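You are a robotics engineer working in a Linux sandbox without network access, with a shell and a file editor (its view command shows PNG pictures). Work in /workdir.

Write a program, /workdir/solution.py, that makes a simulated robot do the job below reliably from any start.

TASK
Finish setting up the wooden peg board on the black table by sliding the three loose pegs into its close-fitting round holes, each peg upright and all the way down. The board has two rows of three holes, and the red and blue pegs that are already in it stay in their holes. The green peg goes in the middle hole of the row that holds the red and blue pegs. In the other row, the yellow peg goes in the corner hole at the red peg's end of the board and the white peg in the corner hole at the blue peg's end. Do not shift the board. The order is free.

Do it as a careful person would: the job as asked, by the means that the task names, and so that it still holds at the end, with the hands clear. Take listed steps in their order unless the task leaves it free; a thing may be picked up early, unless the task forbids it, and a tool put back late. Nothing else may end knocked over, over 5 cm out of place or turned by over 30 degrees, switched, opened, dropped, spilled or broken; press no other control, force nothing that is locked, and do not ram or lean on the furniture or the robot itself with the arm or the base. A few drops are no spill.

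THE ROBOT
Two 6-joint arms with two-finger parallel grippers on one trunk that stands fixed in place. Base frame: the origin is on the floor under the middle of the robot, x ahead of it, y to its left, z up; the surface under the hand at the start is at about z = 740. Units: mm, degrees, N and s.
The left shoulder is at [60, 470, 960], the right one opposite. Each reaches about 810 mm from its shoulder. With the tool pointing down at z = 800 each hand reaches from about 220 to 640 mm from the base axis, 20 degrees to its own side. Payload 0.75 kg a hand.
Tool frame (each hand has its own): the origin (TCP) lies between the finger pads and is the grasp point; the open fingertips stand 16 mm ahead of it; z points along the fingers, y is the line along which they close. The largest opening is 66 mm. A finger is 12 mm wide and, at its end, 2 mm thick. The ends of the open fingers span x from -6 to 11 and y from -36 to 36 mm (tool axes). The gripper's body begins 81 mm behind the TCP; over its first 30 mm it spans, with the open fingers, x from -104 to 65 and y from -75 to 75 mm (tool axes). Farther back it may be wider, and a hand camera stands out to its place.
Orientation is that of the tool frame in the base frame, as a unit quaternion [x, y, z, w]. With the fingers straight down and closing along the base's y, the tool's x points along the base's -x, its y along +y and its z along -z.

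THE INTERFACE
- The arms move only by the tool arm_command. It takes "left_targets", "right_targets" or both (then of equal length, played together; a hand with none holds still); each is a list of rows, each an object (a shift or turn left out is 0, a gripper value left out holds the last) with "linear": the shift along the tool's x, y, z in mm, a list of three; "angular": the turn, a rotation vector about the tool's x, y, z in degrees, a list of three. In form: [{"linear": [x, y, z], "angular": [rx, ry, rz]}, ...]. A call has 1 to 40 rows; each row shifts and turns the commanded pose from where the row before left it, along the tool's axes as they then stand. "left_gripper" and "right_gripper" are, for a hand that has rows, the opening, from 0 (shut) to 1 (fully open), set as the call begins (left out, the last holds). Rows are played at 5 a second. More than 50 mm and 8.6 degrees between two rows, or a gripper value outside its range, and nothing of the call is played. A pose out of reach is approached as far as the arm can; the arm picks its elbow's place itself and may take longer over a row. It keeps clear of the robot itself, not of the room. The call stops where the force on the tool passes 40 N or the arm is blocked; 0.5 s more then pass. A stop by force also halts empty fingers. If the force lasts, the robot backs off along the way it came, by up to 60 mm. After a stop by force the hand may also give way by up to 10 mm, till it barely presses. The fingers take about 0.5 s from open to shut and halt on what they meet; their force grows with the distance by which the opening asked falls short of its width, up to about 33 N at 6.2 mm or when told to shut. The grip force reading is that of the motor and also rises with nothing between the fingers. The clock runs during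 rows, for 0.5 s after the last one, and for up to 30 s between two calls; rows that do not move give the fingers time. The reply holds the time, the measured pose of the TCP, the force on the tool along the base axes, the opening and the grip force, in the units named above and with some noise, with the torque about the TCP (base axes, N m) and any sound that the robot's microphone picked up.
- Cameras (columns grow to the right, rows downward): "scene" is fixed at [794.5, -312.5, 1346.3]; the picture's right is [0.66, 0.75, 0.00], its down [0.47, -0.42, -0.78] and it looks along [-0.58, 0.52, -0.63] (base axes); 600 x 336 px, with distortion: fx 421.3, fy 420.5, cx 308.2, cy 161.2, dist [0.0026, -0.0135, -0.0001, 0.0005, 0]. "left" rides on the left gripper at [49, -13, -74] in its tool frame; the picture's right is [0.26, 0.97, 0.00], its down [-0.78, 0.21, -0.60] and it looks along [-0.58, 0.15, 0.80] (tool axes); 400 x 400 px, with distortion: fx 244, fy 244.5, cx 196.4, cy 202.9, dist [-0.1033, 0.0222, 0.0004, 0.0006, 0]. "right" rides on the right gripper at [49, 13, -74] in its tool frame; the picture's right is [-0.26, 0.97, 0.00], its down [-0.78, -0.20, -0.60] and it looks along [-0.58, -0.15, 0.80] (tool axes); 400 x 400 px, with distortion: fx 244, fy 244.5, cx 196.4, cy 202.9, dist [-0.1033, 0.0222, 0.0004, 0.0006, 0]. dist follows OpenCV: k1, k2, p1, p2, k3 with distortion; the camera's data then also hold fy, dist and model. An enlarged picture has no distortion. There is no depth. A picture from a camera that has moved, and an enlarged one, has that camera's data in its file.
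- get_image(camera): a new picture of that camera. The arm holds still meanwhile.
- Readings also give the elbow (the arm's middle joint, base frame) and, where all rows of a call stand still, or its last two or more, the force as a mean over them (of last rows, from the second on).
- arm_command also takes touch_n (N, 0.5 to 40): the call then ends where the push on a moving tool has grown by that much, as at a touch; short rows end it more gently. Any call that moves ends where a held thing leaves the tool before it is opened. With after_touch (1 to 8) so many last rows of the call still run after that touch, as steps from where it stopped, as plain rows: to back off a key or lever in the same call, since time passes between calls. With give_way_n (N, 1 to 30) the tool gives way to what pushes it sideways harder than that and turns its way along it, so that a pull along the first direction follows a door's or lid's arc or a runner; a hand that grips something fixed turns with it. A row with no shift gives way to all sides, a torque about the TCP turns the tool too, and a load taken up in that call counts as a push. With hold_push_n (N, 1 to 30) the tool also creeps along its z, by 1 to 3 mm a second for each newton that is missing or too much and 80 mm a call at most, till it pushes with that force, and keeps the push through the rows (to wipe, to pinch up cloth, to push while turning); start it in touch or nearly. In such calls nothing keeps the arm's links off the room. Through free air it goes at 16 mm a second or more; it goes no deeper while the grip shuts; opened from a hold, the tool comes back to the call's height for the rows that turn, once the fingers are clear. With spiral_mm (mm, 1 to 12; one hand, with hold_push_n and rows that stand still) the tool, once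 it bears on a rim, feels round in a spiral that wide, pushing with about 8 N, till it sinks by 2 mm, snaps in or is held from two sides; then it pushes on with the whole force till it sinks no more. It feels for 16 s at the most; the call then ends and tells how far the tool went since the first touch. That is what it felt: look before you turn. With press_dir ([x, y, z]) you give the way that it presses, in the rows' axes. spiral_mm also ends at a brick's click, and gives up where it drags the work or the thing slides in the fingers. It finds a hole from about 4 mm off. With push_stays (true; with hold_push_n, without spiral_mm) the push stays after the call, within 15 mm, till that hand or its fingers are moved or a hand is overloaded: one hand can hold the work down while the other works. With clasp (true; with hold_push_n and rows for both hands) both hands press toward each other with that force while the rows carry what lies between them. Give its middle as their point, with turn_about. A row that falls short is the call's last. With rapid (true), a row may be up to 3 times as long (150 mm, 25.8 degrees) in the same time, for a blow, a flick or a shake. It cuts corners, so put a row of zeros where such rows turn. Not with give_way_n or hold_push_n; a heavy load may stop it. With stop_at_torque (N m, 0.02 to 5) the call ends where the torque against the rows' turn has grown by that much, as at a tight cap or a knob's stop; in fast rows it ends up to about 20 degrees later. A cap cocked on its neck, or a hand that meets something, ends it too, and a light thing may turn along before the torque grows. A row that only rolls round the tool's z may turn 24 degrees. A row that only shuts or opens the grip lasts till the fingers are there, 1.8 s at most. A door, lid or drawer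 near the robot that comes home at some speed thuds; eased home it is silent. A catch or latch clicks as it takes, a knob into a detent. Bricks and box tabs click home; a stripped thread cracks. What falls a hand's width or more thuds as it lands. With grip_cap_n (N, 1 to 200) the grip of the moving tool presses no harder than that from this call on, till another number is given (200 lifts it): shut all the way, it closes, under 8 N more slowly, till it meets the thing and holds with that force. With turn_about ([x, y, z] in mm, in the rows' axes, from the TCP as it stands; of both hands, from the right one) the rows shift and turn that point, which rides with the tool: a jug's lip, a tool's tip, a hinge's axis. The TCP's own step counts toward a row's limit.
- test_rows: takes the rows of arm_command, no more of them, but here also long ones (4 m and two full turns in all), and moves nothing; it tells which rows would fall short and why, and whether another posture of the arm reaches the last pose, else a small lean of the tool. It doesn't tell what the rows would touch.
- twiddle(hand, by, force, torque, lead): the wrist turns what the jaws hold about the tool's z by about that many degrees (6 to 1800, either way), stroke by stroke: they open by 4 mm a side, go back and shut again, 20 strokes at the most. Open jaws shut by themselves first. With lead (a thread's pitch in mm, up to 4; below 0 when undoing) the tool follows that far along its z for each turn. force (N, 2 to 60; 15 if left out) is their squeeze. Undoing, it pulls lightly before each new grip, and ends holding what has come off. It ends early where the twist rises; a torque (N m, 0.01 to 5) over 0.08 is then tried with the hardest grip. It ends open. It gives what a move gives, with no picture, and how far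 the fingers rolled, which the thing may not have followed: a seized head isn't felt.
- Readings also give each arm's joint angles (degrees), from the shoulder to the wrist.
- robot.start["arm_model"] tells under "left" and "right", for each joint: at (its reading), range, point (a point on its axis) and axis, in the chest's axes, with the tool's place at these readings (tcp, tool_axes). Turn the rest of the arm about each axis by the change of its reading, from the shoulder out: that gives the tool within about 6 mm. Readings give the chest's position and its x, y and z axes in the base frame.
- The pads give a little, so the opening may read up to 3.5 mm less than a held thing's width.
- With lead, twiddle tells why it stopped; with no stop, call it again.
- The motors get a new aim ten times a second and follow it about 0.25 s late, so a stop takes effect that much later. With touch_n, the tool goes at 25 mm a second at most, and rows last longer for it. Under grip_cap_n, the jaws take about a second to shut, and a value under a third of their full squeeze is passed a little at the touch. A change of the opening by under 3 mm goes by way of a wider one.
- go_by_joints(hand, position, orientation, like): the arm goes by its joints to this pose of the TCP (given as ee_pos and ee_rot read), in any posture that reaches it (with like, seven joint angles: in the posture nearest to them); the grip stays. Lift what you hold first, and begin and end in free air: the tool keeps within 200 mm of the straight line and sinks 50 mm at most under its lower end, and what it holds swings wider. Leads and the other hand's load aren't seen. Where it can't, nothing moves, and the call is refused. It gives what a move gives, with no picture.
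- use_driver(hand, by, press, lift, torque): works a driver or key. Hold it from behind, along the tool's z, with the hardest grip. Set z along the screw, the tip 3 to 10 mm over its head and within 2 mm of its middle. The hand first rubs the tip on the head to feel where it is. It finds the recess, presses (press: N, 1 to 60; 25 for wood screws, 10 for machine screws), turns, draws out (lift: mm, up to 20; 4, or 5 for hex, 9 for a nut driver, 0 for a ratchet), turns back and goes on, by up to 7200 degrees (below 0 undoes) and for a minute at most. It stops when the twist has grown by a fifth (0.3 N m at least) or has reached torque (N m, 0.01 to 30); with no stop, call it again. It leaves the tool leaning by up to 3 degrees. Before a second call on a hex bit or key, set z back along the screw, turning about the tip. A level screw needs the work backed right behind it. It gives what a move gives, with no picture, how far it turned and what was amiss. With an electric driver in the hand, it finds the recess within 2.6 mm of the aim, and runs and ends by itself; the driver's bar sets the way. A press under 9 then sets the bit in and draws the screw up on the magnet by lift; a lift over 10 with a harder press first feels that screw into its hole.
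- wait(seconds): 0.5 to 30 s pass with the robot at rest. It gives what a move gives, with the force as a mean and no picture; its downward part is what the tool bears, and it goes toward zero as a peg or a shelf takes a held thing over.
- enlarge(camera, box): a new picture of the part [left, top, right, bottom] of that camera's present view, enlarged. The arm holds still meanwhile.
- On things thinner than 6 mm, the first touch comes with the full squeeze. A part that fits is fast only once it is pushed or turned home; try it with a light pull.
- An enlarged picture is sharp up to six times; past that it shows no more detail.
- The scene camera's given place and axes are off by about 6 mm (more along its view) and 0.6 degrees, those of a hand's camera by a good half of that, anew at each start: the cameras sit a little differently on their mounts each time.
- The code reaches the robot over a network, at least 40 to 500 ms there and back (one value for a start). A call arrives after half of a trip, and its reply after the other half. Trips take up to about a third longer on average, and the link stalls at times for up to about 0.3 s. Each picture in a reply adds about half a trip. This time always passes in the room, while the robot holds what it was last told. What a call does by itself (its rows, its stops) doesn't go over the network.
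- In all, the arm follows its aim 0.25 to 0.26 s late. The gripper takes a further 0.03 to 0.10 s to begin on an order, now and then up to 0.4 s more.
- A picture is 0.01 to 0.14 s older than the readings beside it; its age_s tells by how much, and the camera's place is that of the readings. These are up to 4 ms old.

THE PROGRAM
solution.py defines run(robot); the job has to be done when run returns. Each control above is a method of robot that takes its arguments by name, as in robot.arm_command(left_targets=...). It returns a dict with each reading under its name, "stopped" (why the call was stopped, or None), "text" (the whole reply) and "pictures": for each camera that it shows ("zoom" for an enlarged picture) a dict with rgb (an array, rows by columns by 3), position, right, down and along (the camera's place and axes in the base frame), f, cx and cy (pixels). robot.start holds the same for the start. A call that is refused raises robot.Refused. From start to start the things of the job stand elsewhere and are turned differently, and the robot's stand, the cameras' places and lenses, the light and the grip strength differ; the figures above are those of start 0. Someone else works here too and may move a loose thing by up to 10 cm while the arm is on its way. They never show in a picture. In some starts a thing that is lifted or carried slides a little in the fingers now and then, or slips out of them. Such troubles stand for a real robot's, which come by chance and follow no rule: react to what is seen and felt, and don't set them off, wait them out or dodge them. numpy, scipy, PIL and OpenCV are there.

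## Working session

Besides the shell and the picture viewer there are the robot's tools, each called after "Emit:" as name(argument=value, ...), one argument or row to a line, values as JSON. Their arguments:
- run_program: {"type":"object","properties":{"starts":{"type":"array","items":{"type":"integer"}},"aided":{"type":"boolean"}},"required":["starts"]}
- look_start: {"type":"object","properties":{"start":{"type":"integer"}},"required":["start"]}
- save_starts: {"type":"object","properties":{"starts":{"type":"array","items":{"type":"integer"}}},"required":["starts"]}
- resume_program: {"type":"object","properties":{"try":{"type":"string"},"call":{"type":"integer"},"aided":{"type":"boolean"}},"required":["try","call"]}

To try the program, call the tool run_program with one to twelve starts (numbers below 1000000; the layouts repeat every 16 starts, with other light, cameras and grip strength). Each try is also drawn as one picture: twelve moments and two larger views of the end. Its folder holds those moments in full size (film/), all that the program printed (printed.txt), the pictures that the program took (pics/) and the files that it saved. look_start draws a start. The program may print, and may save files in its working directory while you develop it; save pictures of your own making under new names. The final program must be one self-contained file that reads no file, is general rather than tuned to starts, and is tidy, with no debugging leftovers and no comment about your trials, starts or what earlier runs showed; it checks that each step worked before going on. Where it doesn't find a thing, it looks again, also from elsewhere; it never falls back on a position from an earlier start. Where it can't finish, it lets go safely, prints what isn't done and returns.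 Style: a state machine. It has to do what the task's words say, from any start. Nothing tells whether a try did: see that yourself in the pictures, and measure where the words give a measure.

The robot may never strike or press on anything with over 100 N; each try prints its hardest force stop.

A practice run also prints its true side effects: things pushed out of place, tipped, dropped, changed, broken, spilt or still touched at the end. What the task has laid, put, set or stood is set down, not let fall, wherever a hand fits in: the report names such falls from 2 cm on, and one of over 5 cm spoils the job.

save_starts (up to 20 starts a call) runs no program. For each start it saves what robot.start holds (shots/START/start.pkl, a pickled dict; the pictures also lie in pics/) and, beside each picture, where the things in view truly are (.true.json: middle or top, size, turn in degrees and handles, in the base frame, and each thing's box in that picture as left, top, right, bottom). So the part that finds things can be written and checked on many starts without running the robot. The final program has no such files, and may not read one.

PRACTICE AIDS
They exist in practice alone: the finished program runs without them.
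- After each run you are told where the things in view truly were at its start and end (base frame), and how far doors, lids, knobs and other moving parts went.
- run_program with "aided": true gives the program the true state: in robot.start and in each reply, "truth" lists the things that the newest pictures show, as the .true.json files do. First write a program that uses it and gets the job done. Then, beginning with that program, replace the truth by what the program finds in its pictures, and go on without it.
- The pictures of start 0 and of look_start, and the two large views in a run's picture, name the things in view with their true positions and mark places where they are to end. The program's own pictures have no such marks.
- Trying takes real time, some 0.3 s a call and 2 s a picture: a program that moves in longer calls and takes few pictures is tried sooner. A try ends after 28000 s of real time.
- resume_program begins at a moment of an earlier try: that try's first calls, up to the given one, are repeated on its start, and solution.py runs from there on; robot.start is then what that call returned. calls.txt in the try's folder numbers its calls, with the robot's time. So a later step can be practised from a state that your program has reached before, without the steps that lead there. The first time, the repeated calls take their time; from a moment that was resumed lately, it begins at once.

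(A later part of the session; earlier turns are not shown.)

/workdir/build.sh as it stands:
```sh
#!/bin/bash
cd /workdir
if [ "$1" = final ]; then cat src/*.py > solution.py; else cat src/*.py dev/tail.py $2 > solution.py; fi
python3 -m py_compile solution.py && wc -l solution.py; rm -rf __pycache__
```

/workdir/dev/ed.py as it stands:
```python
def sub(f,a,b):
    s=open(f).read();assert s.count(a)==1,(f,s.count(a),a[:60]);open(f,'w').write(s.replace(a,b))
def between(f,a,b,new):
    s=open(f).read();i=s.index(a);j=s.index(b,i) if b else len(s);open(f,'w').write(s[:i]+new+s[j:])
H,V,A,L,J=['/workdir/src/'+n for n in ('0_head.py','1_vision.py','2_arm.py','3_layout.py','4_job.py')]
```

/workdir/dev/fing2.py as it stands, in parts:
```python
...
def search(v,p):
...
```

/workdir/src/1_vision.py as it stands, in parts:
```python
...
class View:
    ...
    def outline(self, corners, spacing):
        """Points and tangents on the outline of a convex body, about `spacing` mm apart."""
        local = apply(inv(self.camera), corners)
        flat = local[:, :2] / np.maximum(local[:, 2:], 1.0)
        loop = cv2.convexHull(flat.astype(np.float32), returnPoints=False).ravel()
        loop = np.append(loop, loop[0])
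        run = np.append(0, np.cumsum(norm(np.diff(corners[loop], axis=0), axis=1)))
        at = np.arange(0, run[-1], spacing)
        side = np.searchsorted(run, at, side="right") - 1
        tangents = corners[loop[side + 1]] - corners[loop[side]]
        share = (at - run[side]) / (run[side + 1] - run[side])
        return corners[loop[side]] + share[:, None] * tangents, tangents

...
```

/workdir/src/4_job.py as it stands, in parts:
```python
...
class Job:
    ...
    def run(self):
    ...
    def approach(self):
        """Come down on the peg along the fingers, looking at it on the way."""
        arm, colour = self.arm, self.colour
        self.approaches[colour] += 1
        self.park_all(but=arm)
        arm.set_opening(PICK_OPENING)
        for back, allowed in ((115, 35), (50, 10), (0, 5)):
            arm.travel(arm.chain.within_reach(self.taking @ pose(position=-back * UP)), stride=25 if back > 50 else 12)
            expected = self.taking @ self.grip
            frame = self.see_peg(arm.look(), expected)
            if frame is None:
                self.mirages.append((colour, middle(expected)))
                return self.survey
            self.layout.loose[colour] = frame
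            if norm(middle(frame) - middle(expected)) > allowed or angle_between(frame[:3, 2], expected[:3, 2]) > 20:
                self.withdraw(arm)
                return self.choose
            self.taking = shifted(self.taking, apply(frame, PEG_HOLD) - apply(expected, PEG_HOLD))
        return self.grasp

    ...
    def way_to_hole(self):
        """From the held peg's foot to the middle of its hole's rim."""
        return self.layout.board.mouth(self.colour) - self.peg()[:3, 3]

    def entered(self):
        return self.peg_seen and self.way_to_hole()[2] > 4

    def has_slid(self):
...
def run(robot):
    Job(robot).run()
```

```bash
cd /workdir; cat > /tmp/e.py <<'EOF'
exec(open('/workdir/dev/ed.py').read())
sub(J,'((115, 35), (50, 10), (0, 5))','((115, 35), (50, 18), (0, 11))')
sub(J,'self.way_to_hole()[2] > 4\n','self.way_to_hole()[2] > 3.2\n')
sub(V,'''        run = np.append(0, np.cumsum(norm(np.diff(corners[loop], axis=0), axis=1)))
        at = np.arange(0, run[-1], spacing)
        side = np.searchsorted(run, at, side="right") - 1
''','''        lengths = np.append(0, np.cumsum(norm(np.diff(corners[loop], axis=0), axis=1)))
        at = np.arange(0, lengths[-1], spacing)
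        side = np.searchsorted(lengths, at, side="right") - 1
''')
sub(V,'(at - run[side]) / (run[side + 1] - run[side])','(at - lengths[side]) / (lengths[side + 1] - lengths[side])')
EOF
python3 /tmp/e.py; ./build.sh dev
```

```text
1501 solution.py
```

Emit:
run_program(
  starts=[518230,40006,812400,91731,356677,605039,128874,733355,219993,870002],
)

```text
start 518230: the program ran to its end; ended at 242 s after 120 calls; force stops 0; side effects: none; picture: runs/028_start518230/film.png
truly, at the start (base frame, mm): wooden peg middle [338.0, -146.0, 770.0], turned -150.0 degrees; back middle hole top [304.0, 45.0, 746.0], turned -90.0 degrees; wooden peg middle [300.0, 175.0, 770.0], turned -90.0 degrees; front left hole top [256.0, 93.0, 746.0], turned -90.0 degrees; wooden peg middle [257.0, -199.0, 770.0], turned 9.0 degrees; front right hole top [256.0, -3.0, 746.0], turned -90.0 degrees; wooden peg middle [304.0, 93.0, 776.0], turned -90.0 degrees; wooden peg middle [304.0, -3.0, 776.0], turned -90.0 degrees; peg board middle [280.0, 45.0, 753.0], turned -90.0 degrees; tumbler middle [545.0, 80.0, 786.0], turned -90.0 degrees; lid middle [680.0, 80.0, 900.0], turned -60.0 degrees; foam ball middle [576.0, -451.0, 772.0], turned -87.0 degrees; travel mug middle [680.0, 80.0, 816.0], turned -60.0 degrees; second target rod middle [652.0, -446.0, 774.0], turned to 0.0 degrees (shut 0.0, open 8.0); foam ball middle [741.0, -337.0, 772.0], turned -83.0 degrees
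truly, at the end (base frame, mm): wooden peg middle [304.0, 44.0, 776.0], turned -142.0 degrees; back middle hole top [304.0, 44.0, 746.0], turned -89.0 degrees; wooden peg middle [256.0, 91.0, 776.0], turned -130.0 degrees; front left hole top [255.0, 91.0, 746.0], turned -89.0 degrees; wooden peg middle [257.0, -5.0, 776.0], turned 1.0 degrees; front right hole top [256.0, -5.0, 746.0], turned -89.0 degrees; foam ball middle [576.0, -451.0, 772.0], turned -87.0 degrees; spare ball middle [634.0, 516.0, 775.0], turned -90.0 degrees; second target rod middle [652.0, -446.0, 774.0], turned to 0.0 degrees (shut 0.0, open 8.0); foam ball middle [608.0, -642.0, 773.0], turned -75.0 degrees; wooden peg middle [303.0, 92.0, 776.0], turned -89.0 degrees; spare ball middle [703.0, 513.0, 775.0], turned -90.0 degrees; fifth target rod middle [667.0, -627.0, 774.0], turned to 0.0 degrees (shut 0.0, open 8.0); ball tray middle [700.0, 480.0, 757.0], turned -88.0 degrees
truly, parts that move: second target rod turns from 0 (shut) to 8 (open) degrees: 0 at the start, 0 to 0 on the way, 0 at the end; fifth target rod turns from 0 (shut) to 8 (open) degrees: 0 at the start, 0 to 0 on the way, 0 at the end
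SiAGLcaeIR iAGLcaeIR iiAGLcaeIR iF | calls 120 pics 42 t 242 real 211

start 40006: the program ran to its end; ended at 228 s after 100 calls; force stops 0; side effects: none; picture: runs/028_start40006/film.png
truly, at the start (base frame, mm): wooden peg middle [338.0, -146.0, 770.0], turned -150.0 degrees; back middle hole top [304.0, 45.0, 746.0], turned -90.0 degrees; wooden peg middle [300.0, 175.0, 770.0], turned -90.0 degrees; front left hole top [256.0, 93.0, 746.0], turned -90.0 degrees; wooden peg middle [257.0, -199.0, 770.0], turned 9.0 degrees; front right hole top [256.0, -3.0, 746.0], turned -90.0 degrees; wooden peg middle [304.0, 93.0, 776.0], turned -90.0 degrees; wooden peg middle [304.0, -3.0, 776.0], turned -90.0 degrees; peg board middle [280.0, 45.0, 753.0], turned -90.0 degrees; tumbler middle [545.0, 80.0, 786.0], turned -90.0 degrees; lid middle [680.0, 80.0, 900.0], turned -60.0 degrees; foam ball middle [576.0, -451.0, 772.0], turned -87.0 degrees; travel mug middle [680.0, 80.0, 816.0], turned -60.0 degrees
truly, at the end (base frame, mm): wooden peg middle [304.0, 44.0, 776.0], turned -141.0 degrees; back middle hole top [304.0, 44.0, 746.0], turned -90.0 degrees; wooden peg middle [256.0, 93.0, 776.0], turned -67.0 degrees; front left hole top [256.0, 92.0, 746.0], turned -90.0 degrees; wooden peg middle [256.0, -4.0, 776.0], turned 1.0 degrees; front right hole top [256.0, -4.0, 746.0], turned -90.0 degrees; foam ball middle [576.0, -451.0, 772.0], turned -87.0 degrees; second target rod middle [652.0, -446.0, 774.0], turned to 0.0 degrees (shut 0.0, open 8.0); foam ball middle [608.0, -642.0, 773.0], turned -75.0 degrees; wooden peg middle [304.0, 92.0, 776.0], turned -90.0 degrees; fifth target rod middle [667.0, -627.0, 774.0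], turned to 0.0 degrees (shut 0.0, open 8.0); ball tray middle [700.0, 480.0, 757.0], turned -88.0 degrees
truly, parts that move: second target rod turns from 0 (shut) to 8 (open) degrees: 0 at the start, 0 to 0 on the way, 0 at the end; fifth target rod turns from 0 (shut) to 8 (open) degrees: 0 at the start, 0 to 0 on the way, 0 at the end
SiAGLcaeIR iAGLcaeIR iiAGLcaeIR iF | calls 100 pics 40 t 228 real 200

start 812400: the program ran to its end; ended at 192 s after 102 calls; force stops 0; side effects: none; picture: runs/028_start812400/film.png
truly, at the start (base frame, mm): wooden peg middle [518.0, -67.0, 770.0], turned -159.0 degrees; back middle hole top [448.0, 50.0, 746.0], turned -90.0 degrees; wooden peg middle [444.0, 180.0, 770.0], turned -90.0 degrees; front left hole top [400.0, 98.0, 746.0], turned -90.0 degrees; wooden peg middle [416.0, -88.0, 770.0], turned 5.0 degrees; front right hole top [400.0, 2.0, 746.0], turned -90.0 degrees; wooden peg middle [448.0, 2.0, 776.0], turned -90.0 degrees; wooden peg middle [448.0, 98.0, 776.0], turned -90.0 degrees; peg board middle [424.0, 50.0, 753.0], turned -90.0 degrees; tumbler middle [595.0, 130.0, 786.0], turned -90.0 degrees; lid middle [730.0, 130.0, 900.0], turned -60.0 degrees; travel mug middle [730.0, 130.0, 816.0], turned -60.0 degrees
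truly, at the end (base frame, mm): wooden peg middle [448.0, 50.0, 776.0], turned -137.0 degrees; back middle hole top [447.0, 50.0, 746.0], turned -90.0 degrees; wooden peg middle [400.0, 98.0, 776.0], turned -99.0 degrees; front left hole top [399.0, 98.0, 746.0], turned -90.0 degrees; wooden peg middle [399.0, 2.0, 776.0], turned 3.0 degrees; front right hole top [399.0, 2.0, 746.0], turned -90.0 degrees; foam ball middle [626.0, -401.0, 772.0], turned -87.0 degrees; foam ball middle [658.0, -592.0, 773.0], turned -75.0 degrees; spare ball middle [690.0, 493.0, 775.0], turned -90.0 degrees; wooden peg middle [447.0, 98.0, 776.0], turned -90.0 degrees; spare ball middle [684.0, 566.0, 775.0], turned -90.0 degrees; second target rod middle [702.0, -396.0, 774.0], turned to 0.0 degrees (shut 0.0, open 8.0)
truly, parts that move: second target rod turns from 0 (shut) to 8 (open) degrees: 0 at the start, 0 to 0 on the way, 0 at the end
SiAGLcaeIR iAGLcaeIR iiAGLcaeIR iF | calls 102 pics 35 t 192 real 167

start 91731: the program ran to its end; ended at 249 s after 108 calls; force stops 0; side effects: none; picture: runs/028_start91731/film.png
truly, at the start (base frame, mm): wooden peg middle [433.0, -97.0, 770.0], turned -120.0 degrees; back middle hole top [304.0, 70.0, 746.0], turned -90.0 degrees; wooden peg middle [300.0, 200.0, 770.0], turned -90.0 degrees; front left hole top [256.0, 118.0, 746.0], turned -90.0 degrees; wooden peg middle [282.0, -147.0, 770.0], turned 36.0 degrees; front right hole top [256.0, 22.0, 746.0], turned -90.0 degrees; wooden peg middle [304.0, 118.0, 776.0], turned -90.0 degrees; wooden peg middle [304.0, 22.0, 776.0], turned -90.0 degrees; peg board middle [280.0, 70.0, 753.0], turned -90.0 degrees; tumbler middle [545.0, 30.0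, 786.0], turned -90.0 degrees; lid middle [680.0, 30.0, 900.0], turned -60.0 degrees
truly, at the end (base frame, mm): wooden peg middle [304.0, 70.0, 776.0], turned -97.0 degrees; back middle hole top [304.0, 70.0, 746.0], turned -90.0 degrees; wooden peg middle [256.0, 118.0, 776.0], turned -84.0 degrees; front left hole top [256.0, 118.0, 746.0], turned -90.0 degrees; wooden peg middle [256.0, 22.0, 776.0], turned 66.0 degrees; front right hole top [256.0, 22.0, 746.0], turned -90.0 degrees; foam ball middle [576.0, -501.0, 772.0], turned -87.0 degrees; spare ball middle [634.0, 466.0, 775.0], turned -90.0 degrees; spare ball middle [640.0, 393.0, 775.0], turned -90.0 degrees; second target rod middle [652.0, -496.0, 774.0], turned to 0.0 degrees (shut 0.0, open 8.0); wooden peg middle [304.0, 118.0, 776.0], turned -90.0 degrees; foam ball middle [608.0, -692.0, 773.0], turned -75.0 degrees; spare ball middle [703.0, 463.0, 775.0], turned -90.0 degrees; ball tray middle [700.0, 430.0, 757.0], turned -88.0 degrees
truly, parts that move: second target rod turns from 0 (shut) to 8 (open) degrees: 0 at the start, 0 to 0 on the way, 0 at the end
SiAGLcaeIR iAGLcaeIR iiAGLcaeIR iF | calls 108 pics 39 t 248 real 201

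start 356677: the program ran to its end; ended at 219 s after 111 calls; force stops 0; side effects: none; picture: runs/028_start356677/film.png
truly, at the start (base frame, mm): wooden peg middle [461.0, -72.0, 770.0], turned -151.0 degrees; back middle hole top [354.0, 71.0, 746.0], turned -90.0 degrees; wooden peg middle [350.0, 201.0, 770.0], turned -90.0 degrees; front left hole top [306.0, 119.0, 746.0], turned -90.0 degrees; wooden peg middle [332.0, -37.0, 770.0], turned -43.0 degrees; front right hole top [306.0, 23.0, 746.0], turned -90.0 degrees; wooden peg middle [354.0, 119.0, 776.0], turned -90.0 degrees; wooden peg middle [354.0, 23.0, 776.0], turned -90.0 degrees; peg board middle [330.0, 71.0, 753.0], turned -90.0 degrees; tumbler middle [595.0, 80.0, 786.0], turned -90.0 degrees; lid middle [730.0, 80.0, 900.0], turned -60.0 degrees; travel mug middle [730.0, 80.0, 816.0], turned -60.0 degrees
truly, at the end (base frame, mm): wooden peg middle [355.0, 71.0, 776.0], turned -130.0 degrees; back middle hole top [354.0, 71.0, 746.0], turned -90.0 degrees; wooden peg middle [306.0, 119.0, 776.0], turned -99.0 degrees; front left hole top [306.0, 119.0, 746.0], turned -90.0 degrees; wooden peg middle [306.0, 23.0, 776.0], turned -40.0 degrees; front right hole top [306.0, 23.0, 746.0], turned -90.0 degrees; foam ball middle [626.0, -451.0, 772.0], turned -87.0 degrees; wooden peg middle [354.0, 119.0, 776.0], turned -90.0 degrees; spare ball middle [690.0, 443.0, 775.0], turned -90.0 degrees; second target rod middle [702.0, -446.0, 774.0], turned to 0.0 degrees (shut 0.0, open 8.0); foam ball middle [658.0, -642.0, 773.0], turned -75.0 degrees
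truly, parts that move: second target rod turns from 0 (shut) to 8 (open) degrees: 0 at the start, 0 to 0 on the way, 0 at the end
SiAGLcaeIR iAGLcaeIR iiAGLcaeIR iF | calls 111 pics 38 t 219 real 191

start 605039: the program ran to its end; ended at 228 s after 104 calls; force stops 0; side effects: none; picture: runs/028_start605039/film.png
truly, at the start (base frame, mm): wooden peg middle [394.0, -145.0, 770.0], turned 55.0 degrees; back middle hole top [304.0, 5.0, 746.0], turned -90.0 degrees; wooden peg middle [300.0, 135.0, 770.0], turned -90.0 degrees; front left hole top [256.0, 53.0, 746.0], turned -90.0 degrees; wooden peg middle [245.0, -136.0, 770.0], turned 62.0 degrees; front right hole top [256.0, -43.0, 746.0], turned -90.0 degrees; wooden peg middle [304.0, -43.0, 776.0], turned -90.0 degrees; wooden peg middle [304.0, 53.0, 776.0], turned -90.0 degrees; peg board middle [280.0, 5.0, 753.0], turned -90.0 degrees; tumbler middle [545.0, 30.0, 786.0], turned -90.0 degrees; lid middle [680.0, 30.0, 900.0], turned -60.0 degrees; travel mug middle [680.0, 30.0, 816.0], turned -60.0 degrees; foam ball middle [576.0, -501.0, 772.0], turned -87.0 degrees
truly, at the end (base frame, mm): wooden peg middle [304.0, 4.0, 776.0], turned 80.0 degrees; back middle hole top [304.0, 4.0, 746.0], turned -90.0 degrees; wooden peg middle [256.0, 52.0, 776.0], turned -56.0 degrees; front left hole top [256.0, 52.0, 746.0], turned -90.0 degrees; wooden peg middle [256.0, -44.0, 776.0], turned 94.0 degrees; front right hole top [256.0, -44.0, 746.0], turned -90.0 degrees; foam ball middle [576.0, -501.0, 772.0], turned -87.0 degrees; second target rod middle [652.0, -496.0, 774.0], turned to 0.0 degrees (shut 0.0, open 8.0); foam ball middle [608.0, -692.0, 773.0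], turned -75.0 degrees
truly, parts that move: second target rod turns from 0 (shut) to 8 (open) degrees: 0 at the start, 0 to 0 on the way, 0 at the end
SiAGLcaeIR iAGLcaeIR iiAGLcaeIR iF | calls 104 pics 38 t 228 real 198

start 128874: the program ran to its end; ended at 219 s after 114 calls; force stops 0; side effects: none; picture: runs/028_start128874/film.png
truly, at the start (base frame, mm): wooden peg middle [429.0, -125.0, 770.0], turned 82.0 degrees; back middle hole top [363.0, 0.0, 746.0], turned -90.0 degrees; wooden peg middle [359.0, 130.0, 770.0], turned -90.0 degrees; front left hole top [315.0, 48.0, 746.0], turned -90.0 degrees; wooden peg middle [283.0, -153.0, 770.0], turned 180.0 degrees; front right hole top [315.0, -48.0, 746.0], turned -90.0 degrees; wooden peg middle [363.0, 48.0, 776.0], turned -90.0 degrees; wooden peg middle [363.0, -48.0, 776.0], turned -90.0 degrees; peg board middle [339.0, 0.0, 753.0], turned -90.0 degrees; foam ball middle [576.0, -451.0, 772.0], turned -87.0 degrees; tumbler middle [545.0, 80.0, 786.0], turned -90.0 degrees; second target rod middle [652.0, -446.0, 774.0], turned to 0.0 degrees (shut 0.0, open 8.0); lid middle [680.0, 80.0, 900.0], turned -60.0 degrees; foam ball middle [741.0, -337.0, 772.0], turned -83.0 degrees; travel mug middle [680.0, 80.0, 816.0], turned -60.0 degrees
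truly, at the end (base frame, mm): wooden peg middle [363.0, 0.0, 776.0], turned 103.0 degrees; back middle hole top [363.0, 0.0, 746.0], turned -90.0 degrees; wooden peg middle [315.0, 48.0, 776.0], turned -104.0 degrees; front left hole top [315.0, 48.0, 746.0], turned -90.0 degrees; wooden peg middle [315.0, -48.0, 776.0], turned -173.0 degrees; front right hole top [315.0, -48.0, 746.0], turned -90.0 degrees; foam ball middle [576.0, -451.0, 772.0], turned -87.0 degrees; second target rod middle [652.0, -446.0, 774.0], turned to 0.0 degrees (shut 0.0, open 8.0); foam ball middle [608.0, -642.0, 773.0], turned -75.0 degrees; fifth target rod middle [667.0, -627.0, 774.0], turned to 0.0 degrees (shut 0.0, open 8.0)
truly, parts that move: second target rod turns from 0 (shut) to 8 (open) degrees: 0 at the start, 0 to 0 on the way, 0 at the end; fifth target rod turns from 0 (shut) to 8 (open) degrees: 0 at the start, 0 to 0 on the way, 0 at the end
SiAGLcaeIR iAGLcaeIR iiAGLcaeIR iF | calls 114 pics 40 t 218 real 196

start 733355: the program ran to its end; ended at 259 s after 117 calls; force stops 0; side effects: none; picture: runs/028_start733355/film.png
truly, at the start (base frame, mm): wooden peg middle [543.0, -182.0, 770.0], turned 10.0 degrees; back middle hole top [450.0, 0.0, 746.0], turned -90.0 degrees; wooden peg middle [446.0, 130.0, 770.0], turned -90.0 degrees; front left hole top [402.0, 48.0, 746.0], turned -90.0 degrees; wooden peg middle [421.0, -143.0, 770.0], turned 154.0 degrees; front right hole top [402.0, -48.0, 746.0], turned -90.0 degrees; wooden peg middle [450.0, -48.0, 776.0], turned -90.0 degrees; peg board middle [426.0, 0.0, 753.0], turned -90.0 degrees; wooden peg middle [450.0, 48.0, 776.0], turned -90.0 degrees; tumbler middle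 [595.0, 80.0, 786.0], turned -90.0 degrees; foam ball middle [626.0, -451.0, 772.0], turned -87.0 degrees; lid middle [730.0, 80.0, 900.0], turned -60.0 degrees
truly, at the end (base frame, mm): wooden peg middle [450.0, 0.0, 776.0], turned 42.0 degrees; back middle hole top [450.0, 0.0, 746.0], turned -90.0 degrees; wooden peg middle [402.0, 47.0, 776.0], turned -98.0 degrees; front left hole top [402.0, 48.0, 746.0], turned -90.0 degrees; wooden peg middle [402.0, -48.0, 776.0], turned 166.0 degrees; front right hole top [402.0, -48.0, 746.0], turned -90.0 degrees; foam ball middle [626.0, -451.0, 772.0], turned -87.0 degrees; second target rod middle [702.0, -446.0, 774.0], turned to 0.0 degrees (shut 0.0, open 8.0); foam ball middle [658.0, -642.0, 773.0], turned -75.0 degrees
truly, parts that move: second target rod turns from 0 (shut) to 8 (open) degrees: 0 at the start, 0 to 0 on the way, 0 at the end; first target rod turns from 0 (shut) to 8 (open) degrees: -0 at the start, -0 to -0 on the way, -0 at the end
SiAGLcaeLcaeIR iAGLcaeIR iiAGLcaeIR iF | calls 117 pics 43 t 259 real 219

start 219993: the program ran to its end; ended at 242 s after 112 calls; force stops 0; side effects: none; picture: runs/028_start219993/film.png
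truly, at the start (base frame, mm): wooden peg middle [459.0, -62.0, 770.0], turned -177.0 degrees; back middle hole top [354.0, 38.0, 746.0], turned -90.0 degrees; wooden peg middle [350.0, 168.0, 770.0], turned -90.0 degrees; front left hole top [306.0, 86.0, 746.0], turned -90.0 degrees; wooden peg middle [326.0, -206.0, 770.0], turned -60.0 degrees; front right hole top [306.0, -10.0, 746.0], turned -90.0 degrees; wooden peg middle [354.0, -10.0, 776.0], turned -90.0 degrees; wooden peg middle [354.0, 86.0, 776.0], turned -90.0 degrees; peg board middle [330.0, 38.0, 753.0], turned -90.0 degrees; tumbler middle [595.0, 80.0, 786.0], turned -90.0 degrees
truly, at the end (base frame, mm): wooden peg middle [354.0, 39.0, 776.0], turned -156.0 degrees; back middle hole top [353.0, 38.0, 746.0], turned -90.0 degrees; wooden peg middle [306.0, 87.0, 776.0], turned -103.0 degrees; front left hole top [305.0, 87.0, 746.0], turned -90.0 degrees; wooden peg middle [305.0, -9.0, 776.0], turned -39.0 degrees; front right hole top [305.0, -9.0, 746.0], turned -90.0 degrees; foam ball middle [626.0, -451.0, 772.0], turned -87.0 degrees; spare ball middle [690.0, 443.0, 775.0], turned -90.0 degrees; wooden peg middle [353.0, 86.0, 776.0], turned -90.0 degrees; spare ball middle [684.0, 516.0, 775.0], turned -90.0 degrees; second target rod middle [702.0, -446.0, 774.0], turned to 0.0 degrees (shut 0.0, open 8.0); foam ball middle [658.0, -642.0, 773.0], turned -75.0 degrees
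truly, parts that move: second target rod turns from 0 (shut) to 8 (open) degrees: 0 at the start, 0 to 0 on the way, 0 at the end
SiAGLcaeIR iAGLcaeIR iiAGLcaeIR iF | calls 112 pics 39 t 242 real 200

start 870002: the program ran to its end; ended at 210 s after 105 calls; force stops 0; side effects: none; picture: runs/028_start870002/film.png
truly, at the start (base frame, mm): wooden peg middle [467.0, -34.0, 770.0], turned -145.0 degrees; back middle hole top [354.0, 95.0, 746.0], turned -90.0 degrees; wooden peg middle [350.0, 225.0, 770.0], turned -90.0 degrees; front left hole top [306.0, 143.0, 746.0], turned -90.0 degrees; wooden peg middle [294.0, -59.0, 770.0], turned -25.0 degrees; front right hole top [306.0, 47.0, 746.0], turned -90.0 degrees; wooden peg middle [354.0, 143.0, 776.0], turned -90.0 degrees; wooden peg middle [354.0, 47.0, 776.0], turned -90.0 degrees; peg board middle [330.0, 95.0, 753.0], turned -90.0 degrees; spare ball middle [690.0, 443.0, 775.0], turned -90.0 degrees; tumbler middle [595.0, 80.0, 786.0], turned -90.0 degrees; spare ball middle [684.0, 516.0, 775.0], turned -90.0 degrees; lid middle [730.0, 80.0, 900.0], turned -60.0 degrees; ball tray middle [750.0, 480.0, 757.0], turned -88.0 degrees; spare ball middle [753.0, 513.0, 775.0], turned -90.0 degrees; travel mug middle [730.0, 80.0, 816.0], turned -60.0 degrees
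truly, at the end (base frame, mm): wooden peg middle [354.0, 95.0, 776.0], turned -108.0 degrees; back middle hole top [354.0, 95.0, 746.0], turned -90.0 degrees; wooden peg middle [306.0, 143.0, 776.0], turned -99.0 degrees; front left hole top [306.0, 143.0, 746.0], turned -90.0 degrees; wooden peg middle [306.0, 47.0, 776.0], turned -28.0 degrees; front right hole top [306.0, 47.0, 746.0], turned -90.0 degrees; foam ball middle [626.0, -451.0, 772.0], turned -87.0 degrees; wooden peg middle [354.0, 143.0, 776.0], turned -90.0 degrees; peg board middle [330.0, 95.0, 753.0], turned -90.0 degrees; second target rod middle [702.0, -446.0, 774.0], turned to 0.0 degrees (shut 0.0, open 8.0); foam ball middle [658.0, -642.0, 773.0], turned -75.0 degrees
truly, parts that move: second target rod turns from 0 (shut) to 8 (open) degrees: 0 at the start, 0 to 0 on the way, 0 at the end
SiAGLcaeIR iAGLcaeIR iiAGLcaeIR iF | calls 105 pics 38 t 210 real 180
```

```bash
cd /workdir; for r in 027_start150966 028_start518230; do echo == $r; awk '/\] align white/{f=1} /\] release/{f=0} f' runs/$r/trace.txt | grep -v "find_board" | awk '/fit_peg/{if(p)next;p=1} !/fit_peg/{p=0} 1' | sed -E 's/ b -?[0-9].* tr [0-9.]+//; s/ +/ /g; s/ grip.*//; s/ v[0-9]+//' | cut -c1-100; done
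```

```text
== 027_start150966
[131] align white right tcp [246. 1.4 832.7] w 17.3
[133] ~ travel want [ 2.8 -0.5 -7.4] err [ 0.1 -0.8 0.5] [-0.1 -0. 0.1] F7
[136] ~ trim want [0. 0.8 0. ] err [0.9 0.6 0.5] F2
[138] ~ trim want [-0.7 -0.6 0. ] err [1.9 0.2 0.2] F6
[141] ~ trim want [-1.8 -0.2 0. ] err [-0.6 0.4 -0.6] F5
[144] ~ trim want [ 0.4 -0.4 0. ] err [-0.3 -0.3 -0.2] F5
[144] fit_peg white [249. 4.4 774.4] d[-0.1 0. 0.1] ax[ 0.3 -0.3] ag 0.77
[144] fit_board [271.7 50.7 766. ] n[-0.1 0. ] yaw 0.4 ag 0.96
[148] ~ trim want [0.8 0.2 0. ] err [ 0.9 -0.7 -0.1] F11
[150] ~ trim want [-0.9 0.7 0. ] err [-0.8 -0. -0.4] F3
[153] ~ trim want [0.6 0. 0. ] err [-0.1 -0.2 0. ] F6
[153] fit_peg white [248.9 4. 774.2] d[-0.1 0.1 0.1] ax[ 0.2 -0.5] ag 0.79
[153] fit_board [271.4 49.9 766.1] n[-0.1 0.1] yaw 0.4 ag 0.96
[157] ~ trim want [-0.7 0.1 0. ] err [-0.2 -0.1 -0.1] F4
[157] fit_peg white [248.7 4.1 773.3] d[ 0. 0. -0.1] ax[ 0.4 -0.5] ag 0.78
[157] fit_board [271.4 50.7 765.6] n[-0. -0.] yaw 0.4 ag 0.97
[160] ~ trim want [0.9 0.3 0. ] err [ 0.6 -0.5 0. ] F7
[163] ~ trim want [-0.6 0.5 0. ] err [ 0. 0.7 -0.5] F7
[166] ~ trim want [-0.2 -0.7 0. ] err [-1.1 -0.1 -0.2] F2
[169] ~ trim want [1. 0.1 0. ] err [ 0.3 -0.8 0.2] F1
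[172] ~ trim want [-0.3 0.8 0. ] err [-0.5 0. -0. ] F6
[172] fit_peg white [248.5 4.6 773.3] d[ 0. 0.1 -0.1] ax[ 0.7 -0.8] ag 0.79
[172] fit_board [271.5 50.9 766.2] n[-0. -0.] yaw 0.4 ag 0.97
[172] enter white right tcp [247.5 3.4 824.7] w 18.2
[172] foot-mouth [0.4 1.7 6.9] tilt [ 0.7 -0.7]
[174] ~ slide want [ -5. -0.3 -13.9] err [1.8 0.3 3.1] F5
[176] ~ slide want [-1.2 -0.1 -3.1] err [-0.6 -0.4 0.2] F8
[176] fit_peg white [247.4 0.5 759.4] d[0.4 1. 0. ] ax[ 0.6 -0.9] ag 0.83
[176] fit_board [271.2 49.4 765.7] n[-0.1 0.1] yaw 0.6 ag 0.97
[176] insert white right tcp [246.6 -0.1 811.3] w 18.3
[176] foot-mouth [-0.6 -0.7 -6.4] tilt [ 0.8 -0.9]
[178] ~ slide want [ 1.9 -0.3 -13.6] err [-1.1 -0.5 -0.1] F11
[178] fit_peg white [248. 0.6 746.2] d[-0.2 -0.3 -0.1] ax[ 1.1 -0.1] ag 0.82
[178] fit_board [271.4 48.7 766.2] n[-0. -0.1] yaw 0.7 ag 0.94
== 028_start518230
[130] align white right tcp [247.9 1.3 834. ] w 17.3
[133] ~ travel want [ 3. -0.7 -8.1] err [ 0.6 -0.2 0.9] [ 0.1 -0. 0.3] F1
[133] fit_peg white [249.2 4.7 774.9] d[-0.1 -0.4 0.3] ax[-0.2 0.3] ag 0.59
[133] fit_board [271.5 50.5 765.6] n[-0.1 0.2] yaw 0.1 ag 0.94
[137] ~ trim want [0.2 0.9 0. ] err [ 0.8 -0.2 -0. ] F1
[139] ~ trim want [-0.8 0.2 0. ] err [-0.8 0.8 -0.3] F11
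[142] ~ trim want [ 0.7 -0.8 0. ] err [-0.1 0.6 -0.3] F1
[145] ~ trim want [ 0. -0.6 0. ] err [-0.7 -0.2 -0.1] F1
[148] ~ trim want [0.6 0.2 0. ] err [ 1.1 -0.7 0.2] F3
[151] ~ trim want [-1. 0.7 0. ] err [-0.5 -0.7 0.1] F2
[153] ~ trim want [0.5 0.7 0. ] err [ 0.4 0.4 -0.2] F6
[156] ~ trim want [-0.5 -0.4 0. ] err [ 1.1 -0.8 -0. ] F3
[156] fit_peg white [249.4 5.7 774.6] d[-0.1 -0.1 0.2] ax[-0.3 -0.3] ag 0.59
[156] fit_board [271.4 50.8 766.1] n[-0.1 0. ] yaw 0.1 ag 0.94
[160] ~ trim want [-0.8 0.9 0. ] err [-0.6 -0.1 -0.2] F12
[162] ~ trim want [0.5 0. 0. ] err [ 0.2 -0.4 -0.1] F5
[162] fit_peg white [248.8 5.5 773.8] d[ 0.1 0. -0.2] ax[-0. -0.2] ag 0.61
[162] fit_board [271.5 50.8 765.8] n[-0. 0.] yaw 0.0 ag 0.94
[162] enter white right tcp [248.9 5.4 826.2] w 18.2
[162] foot-mouth [1.2 2.6 8.2] tilt [ 0. -0.2]
[165] ~ slide want [ -5.4 -0.4 -15.2] err [-1.3 0.7 -0. ] F5
[165] fit_peg white [248.6 0.7 758.9] d[ 2.2 0.9 -0.1] ax[-2. 0.2] ag 0.83
[165] fit_board [271.5 49.5 766. ] n[-0. 0.1] yaw 0.5 ag 0.92
[165] insert white right tcp [246.8 1. 810.9] w 18.2
[165] foot-mouth [ 0.1 -1. -7.2] tilt [-1.9 0.2]
[168] ~ slide want [ 2.6 -1.2 -12.8] err [-0.6 0.8 0.1] F9
[168] fit_peg white [248.8 1.1 746.4] d[-0.7 -0.8 -0.1] ax[-0.9 1.2] ag 0.75
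[168] fit_board [271.8 49.3 766. ] n[ 0.1 -0.1] yaw 0.5 ag 0.89
```

```bash
cd /workdir; python3 - <<'EOF'
import glob,re,numpy as np
n=0
for d in sorted(sum([glob.glob(f'/workdir/runs/{r}_*') for r in ('012','013','014','015','016','021','025','027','028')],[])):
    st=None;out=[];last=None
    try: L=open(d+'/trace.txt').read().splitlines()
    except: continue
    for l in L:
        m=re.match(r'\[(\d+)\] (\w+) ',l)
        if m: st=m.group(2);t0=int(m.group(1));k=0
        m=re.search(r'\[(\d+)\].*fit_peg v(\d+) (\w+) \[([^\]]*)\] d\[([^\]]*)\] ax\[([^\]]*)\] ag (\S+)',l)
        if m and st in('carry','align') and m.group(2)!=last:
            last=m.group(2);k+=1;n+=1
            dd=np.array([float(x) for x in m.group(5).split()])
            if np.linalg.norm(dd)>1.8 or float(m.group(7))<.45: out.append((st,k,int(m.group(1))-t0,m.group(3),dd.tolist(),m.group(7)))
    if out: print(d[14:],out)
print(n)
EOF
```

```text
012_start6 [('carry', 1, 4, 'white', [2.8, -0.8, 0.6], '0.24'), ('align', 1, 3, 'white', [2.5, 0.6, 0.9], '0.21')]
012_start7 [('carry', 2, 8, 'green', [-0.0, -0.3, -2.1], '0.90'), ('carry', 2, 9, 'green', [0.3, -0.1, -1.9], '0.78'), ('align', 1, 9, 'green', [0.1, 0.1, -2.7], '0.70'), ('align', 1, 22, 'green', [0.3, -0.0, -1.8], '0.78'), ('align', 1, 21, 'green', [0.1, 0.0, -2.3], '0.73')]
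013_start6 [('align', 2, 9, 'yellow', [0.0, 0.1, -2.1], '0.86')]
015_start15 [('align', 1, 6, 'white', [-2.3, -3.0, -0.0], '0.61')]
021_start101 [('carry', 1, 3, 'white', [0.3, 0.0, -1.9], '0.91'), ('align', 1, 23, 'white', [0.3, 0.2, -3.1], '0.85')]
021_start104 [('align', 1, 11, 'yellow', [-0.0, -0.5, -2.6], '0.71')]
021_start109 [('align', 1, 18, 'green', [0.1, 0.1, -3.7], '0.74')]
025_start230 [('align', 1, 9, 'green', [-1.9, -3.4, 0.1], '0.66'), ('align', 2, 22, 'green', [1.7, 3.6, 0.4], '0.69'), ('align', 3, 43, 'white', [-0.1, -0.1, -2.2], '0.78'), ('carry', 1, 4, 'yellow', [0.6, -0.1, -2.1], '0.87')]
025_start251 [('carry', 1, 4, 'white', [0.1, -0.3, -2.3], '0.89')]
786
```

```bash
cd /workdir; ./build.sh final; cp solution.py dev/solution_final1.py; grep -n "development\|_LOG\|pickle\|truth\|open(" solution.py; awk 'length>120' solution.py | wc -l; tail -8 solution.py
```

```text
1425 solution.py
0


def cheapest(plans):
    return min((plan for plan in plans if plan[0] < np.inf), key=lambda plan: plan[0], default=None)


def run(robot):
    Job(robot).run()
```

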